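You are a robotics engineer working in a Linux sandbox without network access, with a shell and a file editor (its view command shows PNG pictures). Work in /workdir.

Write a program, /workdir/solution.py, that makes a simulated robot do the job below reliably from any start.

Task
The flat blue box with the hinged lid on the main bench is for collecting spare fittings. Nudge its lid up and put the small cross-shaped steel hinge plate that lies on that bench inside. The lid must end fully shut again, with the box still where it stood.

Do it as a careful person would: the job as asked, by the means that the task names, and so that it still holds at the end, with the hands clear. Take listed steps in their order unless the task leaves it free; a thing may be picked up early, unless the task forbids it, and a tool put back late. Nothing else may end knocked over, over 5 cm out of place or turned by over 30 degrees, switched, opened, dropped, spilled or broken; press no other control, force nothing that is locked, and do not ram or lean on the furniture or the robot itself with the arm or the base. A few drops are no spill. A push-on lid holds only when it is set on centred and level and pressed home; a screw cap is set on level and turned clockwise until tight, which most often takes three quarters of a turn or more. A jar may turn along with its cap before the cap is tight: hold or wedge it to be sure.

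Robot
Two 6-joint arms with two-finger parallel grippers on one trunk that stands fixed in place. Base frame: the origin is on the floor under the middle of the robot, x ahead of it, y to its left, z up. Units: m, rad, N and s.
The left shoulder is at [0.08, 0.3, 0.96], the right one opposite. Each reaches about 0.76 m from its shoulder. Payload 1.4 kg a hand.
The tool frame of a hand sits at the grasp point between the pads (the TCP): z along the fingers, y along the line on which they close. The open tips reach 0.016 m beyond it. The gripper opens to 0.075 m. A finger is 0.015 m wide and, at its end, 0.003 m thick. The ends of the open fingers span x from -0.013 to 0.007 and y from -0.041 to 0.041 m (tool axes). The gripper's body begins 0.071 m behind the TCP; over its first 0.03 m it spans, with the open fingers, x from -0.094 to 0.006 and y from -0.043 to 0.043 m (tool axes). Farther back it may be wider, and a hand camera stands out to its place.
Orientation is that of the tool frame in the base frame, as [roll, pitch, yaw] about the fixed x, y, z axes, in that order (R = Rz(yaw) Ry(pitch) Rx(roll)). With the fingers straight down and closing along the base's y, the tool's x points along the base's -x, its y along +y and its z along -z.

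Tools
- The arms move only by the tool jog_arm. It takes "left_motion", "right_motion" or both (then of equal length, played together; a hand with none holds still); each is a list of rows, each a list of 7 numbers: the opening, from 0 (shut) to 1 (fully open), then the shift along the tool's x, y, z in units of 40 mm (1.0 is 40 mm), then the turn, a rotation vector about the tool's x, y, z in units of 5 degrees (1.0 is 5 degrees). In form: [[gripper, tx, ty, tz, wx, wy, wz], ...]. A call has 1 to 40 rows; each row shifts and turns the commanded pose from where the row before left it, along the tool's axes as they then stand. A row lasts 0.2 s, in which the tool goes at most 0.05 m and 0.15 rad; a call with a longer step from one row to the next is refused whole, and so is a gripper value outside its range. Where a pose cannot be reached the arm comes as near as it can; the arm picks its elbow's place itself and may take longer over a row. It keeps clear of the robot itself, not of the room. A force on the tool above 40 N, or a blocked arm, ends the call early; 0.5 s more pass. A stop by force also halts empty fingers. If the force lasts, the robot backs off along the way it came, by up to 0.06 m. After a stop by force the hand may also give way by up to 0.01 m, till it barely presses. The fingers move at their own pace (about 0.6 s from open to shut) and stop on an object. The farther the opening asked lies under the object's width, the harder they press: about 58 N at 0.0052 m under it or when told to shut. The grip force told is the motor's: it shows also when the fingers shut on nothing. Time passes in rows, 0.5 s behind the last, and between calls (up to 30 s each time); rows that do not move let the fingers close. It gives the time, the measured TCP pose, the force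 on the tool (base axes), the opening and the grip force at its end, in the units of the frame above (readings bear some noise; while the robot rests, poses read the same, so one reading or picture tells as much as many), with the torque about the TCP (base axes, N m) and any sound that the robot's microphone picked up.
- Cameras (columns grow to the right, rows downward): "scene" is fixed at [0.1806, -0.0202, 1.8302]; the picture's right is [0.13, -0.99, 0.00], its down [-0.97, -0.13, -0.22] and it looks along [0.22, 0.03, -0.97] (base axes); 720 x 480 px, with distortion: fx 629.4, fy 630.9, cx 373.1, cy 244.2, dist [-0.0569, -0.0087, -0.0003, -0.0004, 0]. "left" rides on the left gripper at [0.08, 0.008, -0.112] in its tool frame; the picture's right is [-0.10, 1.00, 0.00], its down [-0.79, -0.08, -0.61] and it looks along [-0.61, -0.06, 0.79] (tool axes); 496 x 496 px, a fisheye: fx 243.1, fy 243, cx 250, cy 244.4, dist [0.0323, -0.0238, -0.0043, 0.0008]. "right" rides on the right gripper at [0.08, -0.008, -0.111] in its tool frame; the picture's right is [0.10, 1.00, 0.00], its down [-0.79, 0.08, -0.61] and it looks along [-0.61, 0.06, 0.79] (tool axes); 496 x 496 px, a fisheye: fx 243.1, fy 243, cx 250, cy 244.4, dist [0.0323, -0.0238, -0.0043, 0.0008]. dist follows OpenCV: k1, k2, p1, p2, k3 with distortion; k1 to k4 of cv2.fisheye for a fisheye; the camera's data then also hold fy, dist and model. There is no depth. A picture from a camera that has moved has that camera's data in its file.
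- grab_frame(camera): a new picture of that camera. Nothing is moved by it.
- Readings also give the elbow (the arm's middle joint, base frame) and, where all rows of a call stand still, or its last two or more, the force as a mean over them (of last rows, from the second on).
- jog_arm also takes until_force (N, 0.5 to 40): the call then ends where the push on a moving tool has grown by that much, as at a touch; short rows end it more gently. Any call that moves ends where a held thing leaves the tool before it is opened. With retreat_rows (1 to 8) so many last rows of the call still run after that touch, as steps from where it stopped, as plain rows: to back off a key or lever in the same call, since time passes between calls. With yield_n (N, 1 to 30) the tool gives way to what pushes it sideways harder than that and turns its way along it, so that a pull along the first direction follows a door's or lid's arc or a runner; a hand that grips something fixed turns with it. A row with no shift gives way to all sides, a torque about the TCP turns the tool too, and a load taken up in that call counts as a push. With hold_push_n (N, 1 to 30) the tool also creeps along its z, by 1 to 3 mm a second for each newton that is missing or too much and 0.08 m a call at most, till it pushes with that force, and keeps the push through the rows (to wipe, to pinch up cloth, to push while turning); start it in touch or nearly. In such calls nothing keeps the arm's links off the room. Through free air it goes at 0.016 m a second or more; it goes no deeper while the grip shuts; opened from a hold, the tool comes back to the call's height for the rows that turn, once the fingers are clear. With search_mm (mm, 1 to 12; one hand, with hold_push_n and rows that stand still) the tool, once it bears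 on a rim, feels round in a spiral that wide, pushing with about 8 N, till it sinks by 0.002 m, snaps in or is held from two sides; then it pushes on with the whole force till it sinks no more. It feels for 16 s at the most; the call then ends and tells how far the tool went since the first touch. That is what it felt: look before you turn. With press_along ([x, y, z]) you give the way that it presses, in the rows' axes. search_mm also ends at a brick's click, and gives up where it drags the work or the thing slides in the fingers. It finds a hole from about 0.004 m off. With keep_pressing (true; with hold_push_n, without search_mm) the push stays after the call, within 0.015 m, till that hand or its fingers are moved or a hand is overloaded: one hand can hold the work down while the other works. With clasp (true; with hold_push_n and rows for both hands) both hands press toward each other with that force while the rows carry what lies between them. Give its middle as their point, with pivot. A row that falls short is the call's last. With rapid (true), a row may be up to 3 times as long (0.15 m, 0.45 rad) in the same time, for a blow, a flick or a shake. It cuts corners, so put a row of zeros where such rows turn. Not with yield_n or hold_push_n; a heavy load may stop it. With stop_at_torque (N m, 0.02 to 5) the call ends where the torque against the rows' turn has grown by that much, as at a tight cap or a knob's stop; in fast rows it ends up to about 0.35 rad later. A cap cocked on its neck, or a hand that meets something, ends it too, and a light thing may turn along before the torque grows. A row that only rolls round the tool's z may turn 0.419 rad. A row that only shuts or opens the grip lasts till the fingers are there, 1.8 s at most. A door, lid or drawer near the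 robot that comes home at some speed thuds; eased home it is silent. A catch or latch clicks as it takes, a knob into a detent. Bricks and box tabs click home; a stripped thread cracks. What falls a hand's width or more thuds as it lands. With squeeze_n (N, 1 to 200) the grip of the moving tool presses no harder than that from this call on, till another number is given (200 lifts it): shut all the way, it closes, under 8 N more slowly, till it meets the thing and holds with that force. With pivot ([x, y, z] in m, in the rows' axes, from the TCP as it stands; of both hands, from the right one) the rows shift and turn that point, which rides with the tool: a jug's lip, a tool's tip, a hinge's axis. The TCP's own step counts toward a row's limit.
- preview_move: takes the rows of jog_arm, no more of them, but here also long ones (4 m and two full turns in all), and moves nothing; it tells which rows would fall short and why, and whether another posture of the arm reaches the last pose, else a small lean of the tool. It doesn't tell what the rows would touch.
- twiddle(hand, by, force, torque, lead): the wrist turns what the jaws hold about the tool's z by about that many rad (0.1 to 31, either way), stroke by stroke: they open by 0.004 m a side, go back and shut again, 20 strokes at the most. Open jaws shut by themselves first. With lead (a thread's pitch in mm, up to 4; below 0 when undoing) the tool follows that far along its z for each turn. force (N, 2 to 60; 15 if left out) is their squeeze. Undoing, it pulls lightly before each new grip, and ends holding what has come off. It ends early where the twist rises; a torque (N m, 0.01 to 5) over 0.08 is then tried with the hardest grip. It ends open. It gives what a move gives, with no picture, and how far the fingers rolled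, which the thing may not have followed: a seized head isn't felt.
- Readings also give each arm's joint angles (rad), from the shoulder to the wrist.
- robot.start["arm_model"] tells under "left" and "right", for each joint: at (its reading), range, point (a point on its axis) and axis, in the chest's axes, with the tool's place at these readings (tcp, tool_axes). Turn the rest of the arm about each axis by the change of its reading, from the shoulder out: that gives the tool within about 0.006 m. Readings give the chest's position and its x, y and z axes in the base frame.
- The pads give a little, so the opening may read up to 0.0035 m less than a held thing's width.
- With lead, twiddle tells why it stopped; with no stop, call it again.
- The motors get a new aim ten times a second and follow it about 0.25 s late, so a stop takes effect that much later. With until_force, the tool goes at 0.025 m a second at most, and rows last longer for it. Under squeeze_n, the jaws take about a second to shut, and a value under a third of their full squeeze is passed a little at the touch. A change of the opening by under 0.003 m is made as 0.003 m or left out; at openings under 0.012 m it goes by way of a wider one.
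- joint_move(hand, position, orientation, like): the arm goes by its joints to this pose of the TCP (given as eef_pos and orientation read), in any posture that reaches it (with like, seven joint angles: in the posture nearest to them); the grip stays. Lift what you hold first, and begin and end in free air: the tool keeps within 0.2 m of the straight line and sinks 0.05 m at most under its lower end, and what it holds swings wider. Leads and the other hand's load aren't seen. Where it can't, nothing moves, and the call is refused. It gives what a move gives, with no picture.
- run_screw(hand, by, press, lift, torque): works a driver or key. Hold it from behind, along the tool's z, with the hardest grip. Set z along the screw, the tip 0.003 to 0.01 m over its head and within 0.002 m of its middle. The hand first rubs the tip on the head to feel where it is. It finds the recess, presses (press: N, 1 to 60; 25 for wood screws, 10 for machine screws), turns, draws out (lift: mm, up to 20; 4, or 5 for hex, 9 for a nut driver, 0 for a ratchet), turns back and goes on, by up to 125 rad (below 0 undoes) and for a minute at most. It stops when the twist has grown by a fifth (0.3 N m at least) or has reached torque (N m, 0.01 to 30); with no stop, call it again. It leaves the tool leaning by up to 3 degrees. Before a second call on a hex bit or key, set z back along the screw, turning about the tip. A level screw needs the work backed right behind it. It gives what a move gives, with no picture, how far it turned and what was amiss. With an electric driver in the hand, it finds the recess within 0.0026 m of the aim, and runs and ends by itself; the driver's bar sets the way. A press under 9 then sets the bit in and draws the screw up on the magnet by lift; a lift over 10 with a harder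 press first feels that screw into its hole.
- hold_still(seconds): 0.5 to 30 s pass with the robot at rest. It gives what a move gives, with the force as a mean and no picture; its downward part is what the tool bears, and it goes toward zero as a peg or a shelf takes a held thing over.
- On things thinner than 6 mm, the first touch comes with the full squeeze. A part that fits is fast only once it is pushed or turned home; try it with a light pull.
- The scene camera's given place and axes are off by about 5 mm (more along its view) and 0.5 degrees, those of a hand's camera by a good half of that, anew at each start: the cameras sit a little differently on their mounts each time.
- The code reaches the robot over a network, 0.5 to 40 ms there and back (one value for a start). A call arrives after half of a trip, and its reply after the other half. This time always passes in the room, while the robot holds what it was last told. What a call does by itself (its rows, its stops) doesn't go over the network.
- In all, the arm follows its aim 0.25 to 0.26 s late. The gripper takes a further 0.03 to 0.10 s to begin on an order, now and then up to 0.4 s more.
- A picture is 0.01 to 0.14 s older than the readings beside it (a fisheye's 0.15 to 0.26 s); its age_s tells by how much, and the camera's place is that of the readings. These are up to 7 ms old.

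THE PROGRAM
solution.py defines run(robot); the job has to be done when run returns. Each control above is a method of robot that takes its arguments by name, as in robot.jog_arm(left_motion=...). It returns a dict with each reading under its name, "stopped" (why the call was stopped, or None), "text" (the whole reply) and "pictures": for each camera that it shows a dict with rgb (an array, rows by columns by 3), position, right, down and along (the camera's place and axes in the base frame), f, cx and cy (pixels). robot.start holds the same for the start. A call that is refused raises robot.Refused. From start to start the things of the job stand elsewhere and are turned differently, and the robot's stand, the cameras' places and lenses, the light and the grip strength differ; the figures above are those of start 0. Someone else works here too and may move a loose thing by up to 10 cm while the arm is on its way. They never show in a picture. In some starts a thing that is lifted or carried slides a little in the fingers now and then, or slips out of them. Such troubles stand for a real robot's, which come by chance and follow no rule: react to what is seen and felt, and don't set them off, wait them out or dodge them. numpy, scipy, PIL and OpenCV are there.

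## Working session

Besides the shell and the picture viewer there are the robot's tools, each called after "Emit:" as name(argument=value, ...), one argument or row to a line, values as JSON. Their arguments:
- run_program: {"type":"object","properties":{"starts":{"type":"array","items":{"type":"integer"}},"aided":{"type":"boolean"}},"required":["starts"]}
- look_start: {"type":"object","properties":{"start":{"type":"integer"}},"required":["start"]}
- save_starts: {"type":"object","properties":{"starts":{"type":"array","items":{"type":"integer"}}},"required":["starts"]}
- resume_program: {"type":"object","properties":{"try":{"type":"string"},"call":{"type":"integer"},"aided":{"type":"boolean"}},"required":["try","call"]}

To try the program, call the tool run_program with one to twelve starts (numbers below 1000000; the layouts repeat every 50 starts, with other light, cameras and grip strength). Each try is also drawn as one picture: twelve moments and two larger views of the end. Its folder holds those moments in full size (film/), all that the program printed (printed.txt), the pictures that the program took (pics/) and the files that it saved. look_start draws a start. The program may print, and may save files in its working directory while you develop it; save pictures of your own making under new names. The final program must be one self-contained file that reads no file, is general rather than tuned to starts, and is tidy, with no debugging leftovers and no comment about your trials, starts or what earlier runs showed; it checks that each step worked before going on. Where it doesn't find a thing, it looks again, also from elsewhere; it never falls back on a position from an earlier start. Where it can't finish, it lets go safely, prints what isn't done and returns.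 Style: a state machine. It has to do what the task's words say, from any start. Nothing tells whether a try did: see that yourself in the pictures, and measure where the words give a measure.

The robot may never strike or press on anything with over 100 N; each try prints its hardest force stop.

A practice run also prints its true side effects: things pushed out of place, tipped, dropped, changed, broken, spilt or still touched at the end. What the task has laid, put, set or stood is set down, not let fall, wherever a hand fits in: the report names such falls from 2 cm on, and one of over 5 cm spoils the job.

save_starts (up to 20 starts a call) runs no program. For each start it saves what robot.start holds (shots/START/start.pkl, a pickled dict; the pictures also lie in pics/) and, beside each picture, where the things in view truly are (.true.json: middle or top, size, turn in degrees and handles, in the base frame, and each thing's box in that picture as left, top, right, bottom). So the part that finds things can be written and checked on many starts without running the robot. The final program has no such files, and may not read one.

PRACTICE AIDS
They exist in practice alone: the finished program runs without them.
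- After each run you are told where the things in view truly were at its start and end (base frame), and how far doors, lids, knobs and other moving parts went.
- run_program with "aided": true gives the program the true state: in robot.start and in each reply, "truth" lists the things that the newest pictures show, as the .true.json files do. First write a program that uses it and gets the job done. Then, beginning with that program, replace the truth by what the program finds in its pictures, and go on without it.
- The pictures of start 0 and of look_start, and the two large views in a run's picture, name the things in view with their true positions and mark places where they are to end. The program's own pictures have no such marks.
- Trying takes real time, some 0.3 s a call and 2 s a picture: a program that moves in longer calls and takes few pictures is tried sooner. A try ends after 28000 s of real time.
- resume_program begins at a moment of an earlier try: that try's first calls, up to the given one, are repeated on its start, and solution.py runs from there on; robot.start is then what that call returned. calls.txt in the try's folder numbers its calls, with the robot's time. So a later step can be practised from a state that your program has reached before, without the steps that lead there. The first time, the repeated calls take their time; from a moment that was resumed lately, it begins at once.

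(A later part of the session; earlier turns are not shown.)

```bash
cd /workdir; wc -l src/*.py; cat src/a_head.py src/b_kin.py src/c_box.py
```

```text
  101 src/a_head.py
   86 src/b_kin.py
   59 src/c_box.py
  437 src/d_vision.py
  241 src/e_arms.py
  241 src/f_plan.py
  462 src/g_job.py
 1627 total
"""Put the hinge plate into the blue box and shut the box again where it stood."""
from copy import copy
from dataclasses import dataclass, field, replace

import cv2
import numpy as np
from scipy.ndimage import gaussian_filter1d, map_coordinates
from scipy.spatial.transform import Rotation

BENCH = 0.88                                # height of the bench top
AHEAD, LEFT, UP = np.eye(3)
TIP = np.array([0.0, 0.0, 0.016])           # middle of the fingertips, from the TCP
FULL_OPENING = 0.075


class Trouble(Exception):
    """A step did not work."""


# ---------------------------------------------------------------- geometry

def unit(v):
    v = np.asarray(v, float)
    return v / (np.linalg.norm(v, axis=-1, keepdims=True) + 1e-12)


def wrap(angle, period=2 * np.pi):
    return (angle + period / 2) % period - period / 2


def turn(vector):
    return Rotation.from_rotvec(vector).as_matrix()


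def turn_vector(matrix):
    return Rotation.from_matrix(matrix).as_rotvec()


def rot_x(a):
    c, s = np.cos(a), np.sin(a)
    return np.array([[1, 0, 0], [0, c, -s], [0, s, c]])


def rot_y(a):
    c, s = np.cos(a), np.sin(a)
    return np.array([[c, 0, s], [0, 1, 0], [-s, 0, c]])


def rot_z(a):
    c, s = np.cos(a), np.sin(a)
    return np.array([[c, -s, 0], [s, c, 0], [0, 0, 1]])


def frame(z, x):
    """Axes with this z, and with x as near to the given one as can be."""
    z = unit(z)
    x = unit(x - z * (x @ z))
    return np.c_[x, np.cross(z, x), z]


def corners(*spans):
    return np.array(np.meshgrid(*spans)).reshape(3, -1).T


def linearise(function, x, step=1e-4):
    value = function(x)
    return value, np.array([(function(x + step * e) - value) / step for e in np.eye(len(x))]).T


@dataclass(frozen=True)
class Place:
    """Where a thing stands on the bench."""
    x: float
    y: float
    yaw: float

    @property
    def centre(self):
        return np.array([self.x, self.y, BENCH])

    @property
    def axes(self):
        return rot_z(self.yaw)

    def world(self, points):
        return np.asarray(points, float) @ self.axes.T + self.centre

    def local(self, points):
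        return (np.asarray(points, float) - self.centre) @ self.axes

    def distance(self, other):
        return float(np.hypot(other.x - self.x, other.y - self.y))

    def turn_to(self, other):
        return wrap(other.yaw - self.yaw)

    def toward(self, other, share):
        return Place(self.x + share * (other.x - self.x), self.y + share * (other.y - self.y),
                     self.yaw + share * self.turn_to(other))


# ---------------------------------------------------------------- the arms' build

FINGERS_DOWN = np.diag([-1.0, 1.0, -1.0])
JOINT_LOW = np.array([-2.583, -1.536, 0.035, -1.536, 0.035, -2.059])
JOINT_HIGH = np.array([3.019, 2.059, 3.054, 1.536, 3.107, 2.059])
LEAST_BEND = 0.25                           # a straighter arm may flip its elbow
STIFFNESS = np.array([68.0, 64.0, 66.0, 12.3, 11.3, 10.4])     # N m / rad, with the links' give
UPPER_ARM, FOREARM, WRIST_LINK = 0.264, np.array([0.245, 0.0, 0.06]), 0.074
WRIST_TO_TCP = np.array([0.044, 0.0, 0.1663])
SIDES = {"left": 1, "right": -1}


def arm_base(side):
    return np.array([0.06, 0.3 * side, 0.96])


def forward(side, q):
    """TCP, tool axes and the places of shoulder, elbow and both wrist joints."""
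    swing = rot_z(-side * q[0])
    shoulder = arm_base(side) + swing @ [0.02, 0, 0]
    elbow = shoulder + swing @ rot_y(q[1]) @ [0, 0, UPPER_ARM]
    pitch_joint = elbow + swing @ rot_y(q[1] + q[2] - np.pi / 2) @ FOREARM
    pitch = swing @ rot_y(q[1] + q[2] + q[3] - np.pi)
    wrist = pitch_joint + pitch @ [0, 0, -WRIST_LINK]
    axes = pitch @ rot_x(side * (q[4] - np.pi / 2)) @ rot_z(side * q[5]) @ FINGERS_DOWN
    return wrist + axes @ WRIST_TO_TCP, axes, (shoulder, elbow, pitch_joint, wrist)


def inverse(side, tcp, axes):
    """Joint angles for a pose, and their margin to the limits (below 0: out of reach)."""
    wrist = tcp - axes @ WRIST_TO_TCP - arm_base(side)
    swing = np.arctan2(wrist[1], wrist[0])
    m = rot_z(-swing) @ axes @ FINGERS_DOWN
    lean = np.arcsin(np.clip(-m[1, 2], -1, 1))
    pitch, roll = np.arctan2(m[0, 2], m[2, 2]), np.arctan2(m[1, 0], m[1, 1])
    out = np.hypot(wrist[0], wrist[1]) - 0.02 + WRIST_LINK * np.sin(pitch)
    high = wrist[2] + WRIST_LINK * np.cos(pitch)
    forearm = np.linalg.norm(FOREARM)
    cosine = (out ** 2 + high ** 2 - UPPER_ARM ** 2 - forearm ** 2) / (2 * UPPER_ARM * forearm)
    stretch = 0.5 * np.arccos(cosine) if abs(cosine) < 1 else 1 - abs(cosine)
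    bend = max(np.arccos(np.clip(cosine, -1, 1)), LEAST_BEND)
    q1 = np.arctan2(out, high) - np.arctan2(forearm * np.sin(bend), UPPER_ARM + forearm * np.cos(bend))
    q2 = bend + np.arctan2(FOREARM[2], FOREARM[0])
    q = np.array([-side * swing, q1, q2, wrap(pitch + np.pi - q1 - q2), np.pi / 2 + side * lean, side * roll])
    return q, min((q - JOINT_LOW).min(), (JOINT_HIGH - q).min(), stretch)


def jacobian(side, q):
    tcp, axes, _ = forward(side, q)

    def offset(angles):
        other_tcp, other_axes, _ = forward(side, angles)
        spin = other_axes @ axes.T
        return np.r_[other_tcp - tcp, spin[2, 1], spin[0, 2], spin[1, 0]]

    return linearise(offset, q, 1e-6)[1]


def gripper_solids(width):
    """Corner points of the gripper's rail, motor, two fingers and camera, in tool axes."""
    half = width / 2
    fingers = [np.vstack([corners([-0.007, 0.006], [s * half, s * (half + 0.003)], [0.016]),
                          corners([-0.065, 0.006], [s * half, s * (half + 0.024)], [-0.045, -0.066])])
               for s in (1, -1)]
    return [corners([-0.094, 0.006], [-0.044, 0.044], [-0.085, -0.06]),
            corners([-0.075, -0.014], [-0.03, 0.03], [-0.2, -0.085]), *fingers,
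            corners([0.06, 0.1], [-0.024, 0.024], [-0.135, -0.095])]


def arm_balls(side, q, width):
    """Centres and radii of balls that cover the arm."""
    tcp, axes, (shoulder, elbow, pitch_joint, wrist) = forward(side, q)
    hand = np.array([[-0.044, 0, -0.125, 0.036], [0.03, 0, -0.12, 0.015], [0.08, 0, -0.115, 0.03]]
                    + [[x, s * y, z, r] for s in (1, -1) for x, y, z, r in (
                        (-0.002, width / 2, 0.006, 0.012), (-0.014, width / 2 + 0.005, -0.025, 0.026),
                        (-0.018, 0.022, -0.067, 0.034), (-0.07, 0.022, -0.067, 0.034))])
    motor = wrist + rot_z(-side * q[0]) @ rot_y(q[1] + q[2] + q[3] - np.pi) @ [0.06, 0, 0]
    links = np.vstack([np.linspace(shoulder, elbow, 6), np.linspace(elbow, pitch_joint, 7), wrist, motor])
    return np.vstack([hand[:, :3] @ axes.T + tcp, links]), np.r_[hand[:, 3], np.full(len(links), 0.042)]


def clearance(balls, other_balls):
    gaps = np.linalg.norm(balls[0][:, None] - other_balls[0], axis=2)
    return (gaps - balls[1][:, None] - other_balls[1]).min()


# ---------------------------------------------------------------- the shapes of box and plate
# Box axes: u along the hinge, v toward the lid's tab, w up; the origin is under its middle.

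HALF_LENGTH, HALF_WIDTH, SEAM, LID_TOP, FLOOR = 0.1046, 0.0685, 0.0431, 0.0731, 0.004
HINGE = np.array([0.0, -0.071, 0.044])
AJAR, WIDE_OPEN = np.radians([2.6, 105.0])      # the lid resting on its catch, and on its stop


def box_ring(height, inset, count=9):
    radius = 0.0237 - 0.023 * inset
    arc = np.linspace(0, np.pi / 2, count)
    quarter = np.c_[HALF_LENGTH - inset - radius + radius * np.cos(arc),
                    HALF_WIDTH - inset - radius + radius * np.sin(arc), np.full(count, height)]
    return np.vstack([quarter, quarter[::-1] * [-1, 1, 1], quarter * [-1, -1, 1], quarter[::-1] * [1, -1, 1]])


def box_bar(start, end, v, w):
    arc = np.linspace(0, 2 * np.pi, 10, endpoint=False)
    return np.vstack([np.c_[np.full(10, u), v + 0.003 * np.cos(arc), w + 0.003 * np.sin(arc)] for u in (start, end)])


def with_lid(points, angle):
    """Where points of the shut lid are when it stands open by this angle."""
    return (np.asarray(points, float) - HINGE) @ rot_x(angle).T + HINGE


BASE_SOLIDS = [np.vstack([box_ring(*r) for r in ((0, 0.008), (0.003, 0.0068), (0.008, 0.0059), (0.0426, 0.0006))]),
               box_bar(0.039, 0.0785, *HINGE[1:]), box_bar(-0.0785, -0.039, *HINGE[1:])]
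LID_SOLIDS = [np.vstack([box_ring(*r) for r in ((0.0436, 0.0005), (0.0673, 0.0022), (0.0691, 0.0028),
                                                (0.0716, 0.0101), (LID_TOP, 0.0381))]),
              box_bar(-0.0345, 0.0345, 0.0722, 0.05)]


def box_solids(lid_angle):
    return BASE_SOLIDS + [with_lid(solid, lid_angle) for solid in LID_SOLIDS]


def seam_line():
    """Points on the seam between base and lid where it lies bare, and its direction there."""
    ring = box_ring(SEAM, 0.0005, 5)
    points = np.vstack([np.linspace(a, b, int(np.linalg.norm(a - b) / 0.008) + 1, endpoint=False)
                        for a, b in zip(ring, np.roll(ring, -1, 0))])
    along = unit(np.roll(points, -1, 0) - np.roll(points, 1, 0))
    u, v = abs(points[:, 0]), points[:, 1]
    covered = (v > 0.06) & (u < 0.04) | (v < -0.06) & (abs(u - 0.06) < 0.025)
    return points[~covered], along[~covered]


SEAM_POINTS, SEAM_DIRECTIONS = seam_line()

# The plate is a thin wing along its x, crossed by a thick bar.
WING, BAR = np.array([0.025, 0.009, 0.002]), np.array([0.007, 0.018, 0.009])       # half sizes and heights
PLATE_MIDDLE = BAR[2] / 2
PLATE_SOLIDS = [corners([-x, x], [-y, y], [0, z]) for x, y, z in (WING, BAR)]
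# The bar's ends mirror the bench, so they don't count toward the grey patch that a picture shows.
PLATE_GREY = [PLATE_SOLIDS[0], corners([-BAR[0], BAR[0]], [-BAR[1], BAR[1]], [BAR[2] - 0.001, BAR[2]]),
              corners([-BAR[0], BAR[0]], [-WING[1], WING[1]], [0, BAR[2]])]
```

```bash
cd /workdir; cat src/d_vision.py
```

```text
# ---------------------------------------------------------------- pictures

def sample(image, points):
    return map_coordinates(image, [points[..., 1], points[..., 0]], order=1, mode="nearest")


def grow(mask, pixels):
    return cv2.dilate(mask, cv2.getStructuringElement(cv2.MORPH_ELLIPSE, (2 * pixels + 1,) * 2))


def blueness(rgb):
    """Low on wood, middling on steel and white, high on the box; shade changes it little."""
    smooth = cv2.GaussianBlur(rgb.astype(np.float32), (0, 0), 0.8)
    return np.log((smooth[..., 2] + 6) / (smooth[..., 0] + 6))


def contour_points(solid):
    """The points of a convex solid (camera axes) that make its outline, and the way to its middle."""
    middle = unit(solid.mean(0))
    across = unit(np.cross(middle, [0.3, 0.9, 0.1]))
    flat = np.c_[solid @ across, solid @ np.cross(middle, across)] / np.maximum(solid @ middle, 1e-3)[:, None]
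    return solid[cv2.convexHull((flat * 1000).astype(np.float32), returnPoints=False)[:, 0]], middle


def angle_outside(solid, rays):
    points, middle = contour_points(solid)
    normals = unit(np.cross(points, np.roll(points, -1, 0)))
    return (rays @ (normals * -np.sign(normals @ middle)[:, None]).T).max(1)


class Camera:
    def __init__(self, picture):
        self.rgb = picture["rgb"]
        self.position = np.array(picture["position"], float)
        left, _, right = np.linalg.svd(np.c_[picture["right"], picture["down"], picture["along"]])
        self.axes = left @ right
        self.focal = np.array([picture["f"], picture.get("fy", picture["f"])])
        self.middle = np.array([picture["cx"], picture["cy"]])
        self.distortion = np.array(picture["dist"], float)
        self.fisheye = picture["model"] == "fisheye"
        self.hidden = np.zeros(self.rgb.shape[:2], np.uint8)      # pixels that are left out

    def stretch(self, radius):
        k = self.distortion if self.fisheye else self.distortion[[0, 1, 4]]
        return np.polyval(np.r_[k[::-1], 1], np.minimum(radius, 1.45) ** 2)

    def rays(self, pixels):
        flat = (np.reshape(pixels, (-1, 2)) - self.middle) / self.focal
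        seen = np.linalg.norm(flat, axis=1) + 1e-12
        radius = seen
        for _ in range(12):
            radius = seen / self.stretch(radius)
        angle = radius if self.fisheye else np.arctan(radius)
        return np.c_[flat * (np.sin(angle) / seen)[:, None], np.cos(angle)]

    def pixels(self, points):
        """Pixels of points that are given in the camera's axes."""
        points = np.reshape(points, (-1, 3))
        off_axis = np.linalg.norm(points[:, :2], axis=1) + 1e-12
        angle = np.minimum(np.arctan2(off_axis, points[:, 2]), 1.45)
        radius = angle if self.fisheye else np.tan(angle)
        return points[:, :2] * (radius * self.stretch(radius) / off_axis)[:, None] * self.focal + self.middle

    def local(self, points):
        return (points - self.position) @ self.axes

    def mask(self, solids):
        """The pixels that convex solids (camera axes) cover."""
        mask = np.zeros_like(self.hidden)
        for solid in solids:
            points = contour_points(solid)[0]
            edge = self.pixels(np.linspace(points, np.roll(points, -1, 0), 6, endpoint=False, axis=1))
            cv2.fillPoly(mask, [edge.round().astype(np.int32)], 1)
        return mask

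    def without(self, box, lid_angle):
        """The same picture with the box hidden."""
        camera = copy(self)
        camera.hidden = self.hidden | grow(self.mask([self.local(box.world(s)) for s in box_solids(lid_angle)]), 3)
        return camera

    def hide_balls(self, centres, radii):
        points = self.local(centres)
        for pixel, radius in zip(self.pixels(points), (radii + 0.015) * self.focal[0] / points[:, 2]):
            cv2.circle(self.hidden, (int(pixel[0]), int(pixel[1])), int(radius), 1, -1)


class PlanView:
    """A picture redrawn as a map of a level plane; rows run along x, columns along y."""

    def __init__(self, camera, height, low, high, step):
        self.eye, self.low, self.step = camera.position, np.array(low, float), step
        x, y = np.meshgrid(*[np.arange(a, b, step) for a, b in zip(low, high)], indexing="ij")
        self.points = np.dstack([x, y, np.full(x.shape, height)])
        self.map = camera.pixels(camera.local(self.points)).reshape(*x.shape, 2).astype(np.float32)
        self.rgb = cv2.remap(camera.rgb, self.map, None, cv2.INTER_LINEAR, borderMode=cv2.BORDER_REPLICATE)
        self.seen = self.carry(1 - camera.hidden) > 0

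    def carry(self, image):
        return cv2.remap(image, self.map, None, cv2.INTER_NEAREST)

    def position(self, row, column):
        return self.low + self.step * np.array([row, column])


def blue_outline(camera, near):
    """Edge points of the blue thing that lies in the mask, and the pixels that it covers."""
    rgb = camera.rgb.astype(np.float32)
    blue, light = blueness(rgb), rgb.mean(2)
    lit = light > 22
    inside = blue[lit & (near > 0) & (camera.hidden == 0)]
    points, covered = [np.zeros((0, 2))], np.zeros_like(near)
    others = blue[(light > 60) & (near == 0) & (blue < np.percentile(inside, 85) - 0.15)] if len(inside) > 200 else []
    if len(others) < 200:
        return points[0], covered
    neutral = np.percentile(others, 90)
    own = np.median(inside[inside > neutral + 0.1]) if (inside > neutral + 0.1).sum() > 100 else neutral + 0.3
    level = max(neutral + 0.4 * (own - neutral), own - 0.35)
    count, labels = cv2.connectedComponents(
        cv2.morphologyEx(((blue > level) & lit).astype(np.uint8), cv2.MORPH_OPEN, np.ones((3, 3))))
    votes = np.bincount(labels[(blue > own - 0.05) & (near > 0)], minlength=count)
    votes[0] = 0
    contrast = cv2.GaussianBlur(rgb[..., 2] - rgb[..., 0], (0, 0), 0.6)
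    offsets = np.arange(-4, 4.01, 0.25)
    for label in np.nonzero(votes > max(60, 0.04 * votes.max()))[0]:
        part = (labels == label).astype(np.uint8)
        covered |= part
        contour = max(cv2.findContours(part, cv2.RETR_EXTERNAL, cv2.CHAIN_APPROX_NONE)[0], key=len)[:, 0]
        contour = gaussian_filter1d(contour.astype(float), 2.5, axis=0, mode="wrap")
        normal = unit(np.roll(contour, -1, 0) - np.roll(contour, 1, 0))[:, ::-1] * [-1, 1]
        across = contour[:, None] + normal[:, None] * offsets[:, None]
        profile = sample(contrast, across)
        fall = np.clip(-np.diff(profile), 0, None) ** 2
        edge = contour + normal * (fall @ (offsets[:-1] + 0.125) / (fall.sum(1) + 1e-9))[:, None]
        sound = ((profile[:, 0] - profile[:, -1] > 15) & (sample(light, across[:, -1]) > 25)
                 & (edge > 4).all(1) & (edge < np.array(light.shape[::-1]) - 5).all(1)
                 & (sample(camera.hidden, edge) == 0))
        if camera.fisheye:
            sound &= np.linalg.norm(edge - camera.middle, axis=1) < 250
        points.append(edge[sound])
    return np.vstack(points)[::2], covered


class Fit:
    """Lays the shape of a thing over a picture, by shifting the camera and turning it about a pivot."""

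    def __init__(self, camera, pivot, thing, guess, spread):
        self.camera, self.pivot, self.thing = camera, pivot, thing
        self.guess, self.spread = np.array(guess, float), np.array(spread, float)
        self.x = self.guess.copy()

    def in_camera(self, points, x):
        spin = turn(x[3:])
        position = self.pivot + x[:3] + spin @ (self.camera.position - self.pivot)
        return (self.thing.world(points) - position) @ spin @ self.camera.axes

    def outside(self, solids, rays, x):
        """By how many pixels the rays pass outside the solids."""
        return np.min([angle_outside(self.in_camera(solid, x), rays) for solid in solids], 0) * self.camera.focal[0]

    def improve(self, errors, slope, weights):
        normal = slope.T @ (weights[:, None] * slope) + np.diag(self.spread ** -2)
        self.x = self.x - np.linalg.solve(
            normal, slope.T @ (weights * errors) + (self.x - self.guess) / self.spread ** 2)
        self.doubt = np.sqrt(np.linalg.inv(normal).diagonal())

    def corrected_camera(self):
        camera, spin = copy(self.camera), turn(self.x[3:])
        camera.position = self.pivot + self.x[:3] + spin @ (camera.position - self.pivot)
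        camera.axes = spin @ camera.axes
        return camera

    def place(self):
        """Where the thing stands if the camera is where it is said to be."""
        centre = self.pivot + turn(self.x[3:]).T @ (self.thing.centre - self.pivot - self.x[:3])
        return Place(centre[0], centre[1], wrap(self.thing.yaw - self.x[5]))


class BoxFit(Fit):
    """Fits the box's outline and, in a hand's picture, the dark seam under its lid."""

    def __init__(self, camera, pivot, box, lid_angle, guess, spread):
        super().__init__(camera, pivot, box, guess, spread)
        self.lid_angle, self.solids = lid_angle, box_solids(lid_angle)
        self.seam = with_lid(SEAM_POINTS, lid_angle / 2)
        near = camera.mask([self.in_camera(solid, self.x) for solid in self.solids])
        edge, self.covered = blue_outline(camera, grow(near, 10))
        self.edge_rays = camera.rays(edge)
        self.seam_index, self.seam_rays = np.zeros(0, int), np.zeros((0, 3))
        self.solve([30, 20, 14, 10, 7, 5, 4, 3, 2.5, 2])
        if camera.fisheye:
            self.drop_grazed_edges()
            for reach in (6, 3):
                if lid_angle <= AJAR:
                    self.find_seam(reach)
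                self.solve([4, 3, 2])
        self.solve([1.5, 1.5])
        errors = self.errors(self.x)
        self.matches = int((abs(errors) < 1.5).sum())
        self.sound = self.matches > max(60, 0.55 * len(errors))

    def errors(self, x):
        """How many pixels each edge point and seam point lies off the shape."""
        points, along = self.seam[self.seam_index], SEAM_DIRECTIONS[self.seam_index]
        planes = unit(np.cross(self.in_camera(points, x), self.in_camera(points + along, x)))
        return np.r_[self.outside(self.solids, self.edge_rays, x),
                     (planes * self.seam_rays).sum(1) * self.camera.focal[0]]

    def solve(self, scales):
        for scale in scales:
            errors, slope = linearise(self.errors, self.x)
            self.improve(errors, slope, (1 + (errors / scale) ** 2) ** -2 / scale ** 2)

    def pixels(self, points):
        return self.camera.pixels(self.in_camera(points, self.x))

    @property
    def eye(self):
        return self.thing.local(self.corrected_camera().position)

    @property
    def seam_facing(self):
        """How squarely the camera sees the wall at each point of the seam."""
        return (unit(self.eye - SEAM_POINTS) * np.cross(SEAM_DIRECTIONS, UP)).sum(1)

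    def drop_grazed_edges(self):
        """A wall that is seen at a grazing angle mirrors the bench, and its foot can't be made out."""
        rays = self.edge_rays
        ways = rays @ self.corrected_camera().axes.T @ self.thing.axes
        foot = self.eye - ways * (self.eye[2] / np.minimum(ways[:, 2:], -0.01))
        core = np.array([HALF_LENGTH - 0.024, HALF_WIDTH - 0.024, 0])
        facing = -((unit(foot - np.clip(foot, -core, core)) - 0.12 * UP) * ways).sum(1)
        off_lid = self.outside(self.solids[len(BASE_SOLIDS):], rays, self.x)
        on_base = self.outside(BASE_SOLIDS[:1], rays, self.x) < np.minimum(off_lid + 2, 8)
        self.edge_rays = rays[~(on_base & (abs(foot) < core + 0.045).all(1) & (facing < 0.45))]

    def find_seam(self, reach):
        """Looks for the seam's dark line within so many pixels of where the shape has it."""
        camera, light = self.camera, self.camera.rgb.astype(np.float32).mean(2)
        pixels = self.pixels(self.seam)
        up, along = (unit(self.pixels(self.seam + 0.001 * way) - pixels) for way in (UP, SEAM_DIRECTIONS))
        flank = 2.5 + np.linalg.norm(self.pixels(SEAM_POINTS) - pixels, axis=1, keepdims=True)
        offsets = np.arange(-reach, reach + 0.01, 0.25)

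        def profile(shift):
            line = pixels[:, None] + up[:, None] * (offsets + shift)[..., None]
            return np.mean([sample(light, line + k * along[:, None]) for k in range(-2, 3)], 0)

        middle = profile(0)
        darkness = (np.minimum(profile(-flank), profile(flank)) - middle) / (middle + 20)
        best = darkness.argmax(1)
        found = pixels + up * offsets[best][:, None]
        sound = ((self.seam_facing > 0.2) & (darkness.max(1) > 0.08) & (best > 0) & (best < len(offsets) - 1)
                 & (sample(camera.hidden, found) == 0) & (sample(self.covered, found + up * (flank + 1.5)) > 0))
        self.seam_index, self.seam_rays = np.nonzero(sound)[0], camera.rays(found[sound])

    def gap_height(self):
        """How high the dark band under the lid is on the tab's side, or None if that is out of sight."""
        points = SEAM_POINTS[(SEAM_POINTS[:, 1] > 0.03) & (self.seam_facing > 0.5)]
        heights = np.arange(-0.008, 0.0141, 0.0005)
        pixels = self.pixels(points[:, None] + heights[:, None] * UP).reshape(len(points), len(heights), 2)
        light = sample(self.camera.rgb[..., 2].astype(np.float32), pixels[~sample(self.camera.hidden, pixels).any(1)])
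        if len(light) < 4:
            return None
        wall = np.minimum(light[:, :5].mean(1), light[:, -5:].mean(1))
        return float(np.median(np.clip(1 - light / wall[:, None], 0, 0.5).sum(1))) * 0.001

    def tab_votes(self):
        """How many more edge points fit the shape as it is than the shape turned half round."""
        errors = [self.outside([solid * [flip, flip, 1] for solid in self.solids], self.edge_rays, self.x)
                  for flip in (1, -1)]
        return np.subtract(*np.exp(-0.5 * np.square(errors)).sum(1))


class PlateFit(Fit):
    """Fits the plate as a patch that is less yellow than the bench round it."""

    def __init__(self, camera, pivot, plate, guess, spread):
        super().__init__(camera, pivot, plate, guess, spread)
        blue, lit = blueness(camera.rgb), camera.rgb.mean(2) > 40
        self.match = 0.0
        for blur in (5, 3, 2, 1.5, 1, 1):
            near = grow(camera.mask([self.in_camera(solid, self.x) for solid in PLATE_SOLIDS]), int(6 + 2 * blur))
            rows, columns = np.nonzero((near > 0) & (camera.hidden == 0) & lit)
            if len(rows) < 400:
                return
            pixels, seen = np.c_[columns, rows][::3], blue[rows, columns][::3]
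            rays, shading = camera.rays(pixels), np.linalg.qr(np.c_[pixels, np.ones(len(pixels))])[0]

            def standard(values):
                values = values - shading @ (shading.T @ values)
                return values / (values.std() + 1e-6)

            seen = standard(np.clip(seen, *np.percentile(seen, [20, 90])))

            def errors(x):
                return standard(np.tanh(-self.outside(PLATE_GREY, rays, x) / (1.5 * blur))) - seen

            for _ in range(2):
                misfit, slope = linearise(errors, self.x)
                self.improve(misfit, slope, 1 / (1 + misfit ** 2))
        self.match = 1 - np.mean(errors(self.x) ** 2) / 2


BENCH_LOW, BENCH_HIGH = (0.25, -0.5), (0.85, 0.55)            # the part of the room that is searched


def find_blue_patch(camera):
    """The middle of the largest very blue patch over the bench and the way of its long side, or None."""
    plan = PlanView(camera, BENCH + 0.05, BENCH_LOW, BENCH_HIGH, 0.002)
    blue = np.where(plan.seen & (plan.rgb.mean(2) > 25), blueness(plan.rgb), -9).astype(np.float32)
    peak = cv2.erode(blue, np.ones((15, 15))).max()
    usual = np.median(blue[blue > -9])
    if peak < usual + 0.25:
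        return None
    _, labels, stats, _ = cv2.connectedComponentsWithStats((blue > 0.25 * usual + 0.75 * peak).astype(np.uint8))
    label = 1 + stats[1:, cv2.CC_STAT_AREA].argmax()
    middle, sides, angle = cv2.minAreaRect(np.argwhere(labels == label).astype(np.float32))
    return Place(*plan.position(*middle), np.radians(angle + 90 * (sides[1] > sides[0])))


def find_box(camera, expected, may_be_open):
    """The fit of the box in a picture from above, the way round that is expected; or None."""
    patch = find_blue_patch(camera)
    if not patch:
        return None
    guesses = [(replace(patch, yaw=patch.yaw + k * np.pi / 2), 0.0) for k in range(4)]
    if expected:
        guesses = [guess for guess in guesses if abs(expected.turn_to(guess[0])) < np.pi / 2]
    if may_be_open:
        base = patch.centre + 0.06 * expected.axes[:, 1]
        guesses += [(expected, WIDE_OPEN), (Place(base[0], base[1], expected.yaw), WIDE_OPEN)]
    fits = [BoxFit(camera, box.centre, box, lid_angle, np.zeros(6), [0.03, 0.03, 1e-4, 1e-4, 1e-4, 0.3])
            for box, lid_angle in guesses]
    return max((fit for fit in fits if fit.sound), key=lambda fit: fit.matches, default=None)


def plate_pattern(plan, yaw):
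    """The plate as it shows in the middle of a map, and a window that takes in a strip of bench round it."""
    eye = plan.eye - plan.points.mean((0, 1))
    slant = -eye[:2] / max(eye[2], np.linalg.norm(eye[:2]) / 4)
    half = round((0.038 + 0.005 * np.linalg.norm(slant)) / plan.step)
    pattern = np.zeros((2 * half + 1,) * 2, np.uint8)
    for solid in PLATE_GREY:
        points = (solid @ rot_z(yaw).T)[:, :2] + (solid[:, 2:] - PLATE_MIDDLE) * slant
        outline = cv2.convexHull((16 * (points[:, ::-1] / plan.step + half)).astype(np.int32))
        cv2.fillConvexPoly(pattern, outline, 1, shift=4)
    window = grow(pattern, round(0.009 / plan.step)).astype(np.float32)
    return cv2.GaussianBlur(pattern.astype(np.float32), (0, 0), 1.0), window / window.sum()


def match_plate(plan, blue, seen):
    """The place at which a map best shows the plate as a raised patch, and how well (1 is best)."""
    seen = seen.astype(np.float32)

    def blur(image, kernel):
        return cv2.filter2D(image, -1, kernel, borderType=cv2.BORDER_CONSTANT)

    def match(yaw, blue, seen):
        pattern, window = plate_pattern(plan, yaw)
        pattern -= (pattern * window).sum()
        share = np.maximum(blur(seen, window), 0.3)
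        mean, square = blur(blue * seen, window) / share, blur(blue * blue * seen, window) / share
        product = blur(blue * seen, pattern * window) - mean * blur(seen, pattern * window)
        spread = np.sqrt(np.maximum(square - mean ** 2, 0) + 0.03 ** 2)
        return product / spread / np.sqrt((pattern ** 2 * window).sum() * share) * (share > 0.6)

    yaws = np.radians(np.arange(0, 180, 15))
    scores = np.array([match(yaw, blue, seen) for yaw in yaws])
    index, row, column = np.unravel_index(scores.argmax(), scores.shape)
    reach = round(0.06 / plan.step)
    top, left = max(row - reach, 0), max(column - reach, 0)
    patch = np.s_[top:row + reach, left:column + reach]
    yaws = yaws[index] + np.radians(np.arange(-12, 13, 2))
    scores = np.array([match(yaw, blue[patch], seen[patch]) for yaw in yaws])
    index, row, column = np.unravel_index(scores.argmax(), scores.shape)
    return Place(*plan.position(top + row, left + column), yaws[index]), scores.max()


def find_plate(camera, low, high):
    """The plate's place on this part of the bench, and how well the picture matches it."""
    plan = PlanView(camera, BENCH + PLATE_MIDDLE, low, high, 0.0015)
    return match_plate(plan, blueness(plan.rgb), plan.seen)


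def plate_in_box(camera, box):
    """How well the picture matches the plate on the floor of the open box."""
    plan = PlanView(camera, BENCH + FLOOR + PLATE_MIDDLE, box.centre[:2] - 0.11, box.centre[:2] + 0.11, 0.0015)
    mouth = plan.carry(camera.mask([camera.local(box.world(box_ring(SEAM, 0.007)))])) > 0
    floor = (abs(box.local(plan.points)[..., :2]) < [0.098, 0.062]).all(2)
    return match_plate(plan, -blueness(plan.rgb), plan.seen & mouth & floor)[1]


def find_bench_edge(camera, box):
    """The x at which the bench's wood begins."""
    plan = PlanView(camera.without(box, 0.0), BENCH, BENCH_LOW, BENCH_HIGH, 0.003)
    blue, light = blueness(plan.rgb), np.log(plan.rgb.mean(2) + 6)
    offset = plan.points - box.centre
    sure_bench = plan.seen & (abs(offset[..., 0] - 0.02) < 0.04) & (abs(offset[..., 1]) < 0.35)
    wood = (abs(blue - np.median(blue[sure_bench])) < 0.1) & (light > np.median(light[sure_bench]) - 0.2)
    middle = plan.seen & (abs(plan.points[..., 1]) < 0.3)
    share = (wood & middle).sum(1) / np.maximum(middle.sum(1), 1)
    return plan.position(np.cumsum(0.5 - share)[plan.points[:, 0, 0] < box.x].argmax() + 1, 0)[0]


def find_fingertip(camera, expected, toward_tip):
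    """The pixel at which a dark finger ends near the expected one, or None."""
    across = np.array([-toward_tip[1], toward_tip[0]])
    i, j = np.meshgrid(np.arange(-26, 14, 0.25), np.arange(-20, 20, 0.25), indexing="ij")
    red = cv2.GaussianBlur(camera.rgb[..., 0].astype(np.float32), (0, 0), 0.6)
    light = sample(red, expected + i[..., None] * toward_tip + j[..., None] * across)
    dark, ground = np.percentile(light[:40, 50:110], 30), np.percentile(light[80:], 30)
    count, labels = cv2.connectedComponents((light < (dark + ground) / 2).astype(np.uint8))
    finger = labels == np.bincount(labels[:20, 50:110].ravel(), minlength=count + 1)[1:].argmax() + 1
    widths = finger.sum(1) * 0.25
    end = np.nonzero(widths >= 2)[0].max(initial=0)
    if ground < 1.35 * dark + 10 or not 40 <= end < len(widths) - 5 or widths[end - 16:end].max() > 14:
        return None
    last = np.s_[end - 12:end + 1]
    return expected + i[end, 0] * toward_tip + j[last][finger[last]].mean() * across


def find_mount(camera, tcp, axes, width):
    """How far (tool axes) a hand's camera sits off its given place, by the fingertips in its picture; or None."""
    tips = np.array([[0.0035, s * (width / 2 + 0.0015), 0.0178] for s in (1, -1)])
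    backs = tips + [[-0.001, s * 0.003, -0.012] for s in (1, -1)]

    def pixels(points):
        return camera.pixels(camera.local(points @ axes.T + tcp))

    found = [find_fingertip(camera, tip, unit(tip - back)) for tip, back in zip(pixels(tips), pixels(backs))]
    if any(pixel is None for pixel in found):
        return None
    errors, slope = linearise(lambda d: np.r_[(pixels(tips - d) - found).ravel() / 0.6, d / 0.003], np.zeros(3))
    return -np.linalg.lstsq(slope, errors, rcond=None)[0]
```

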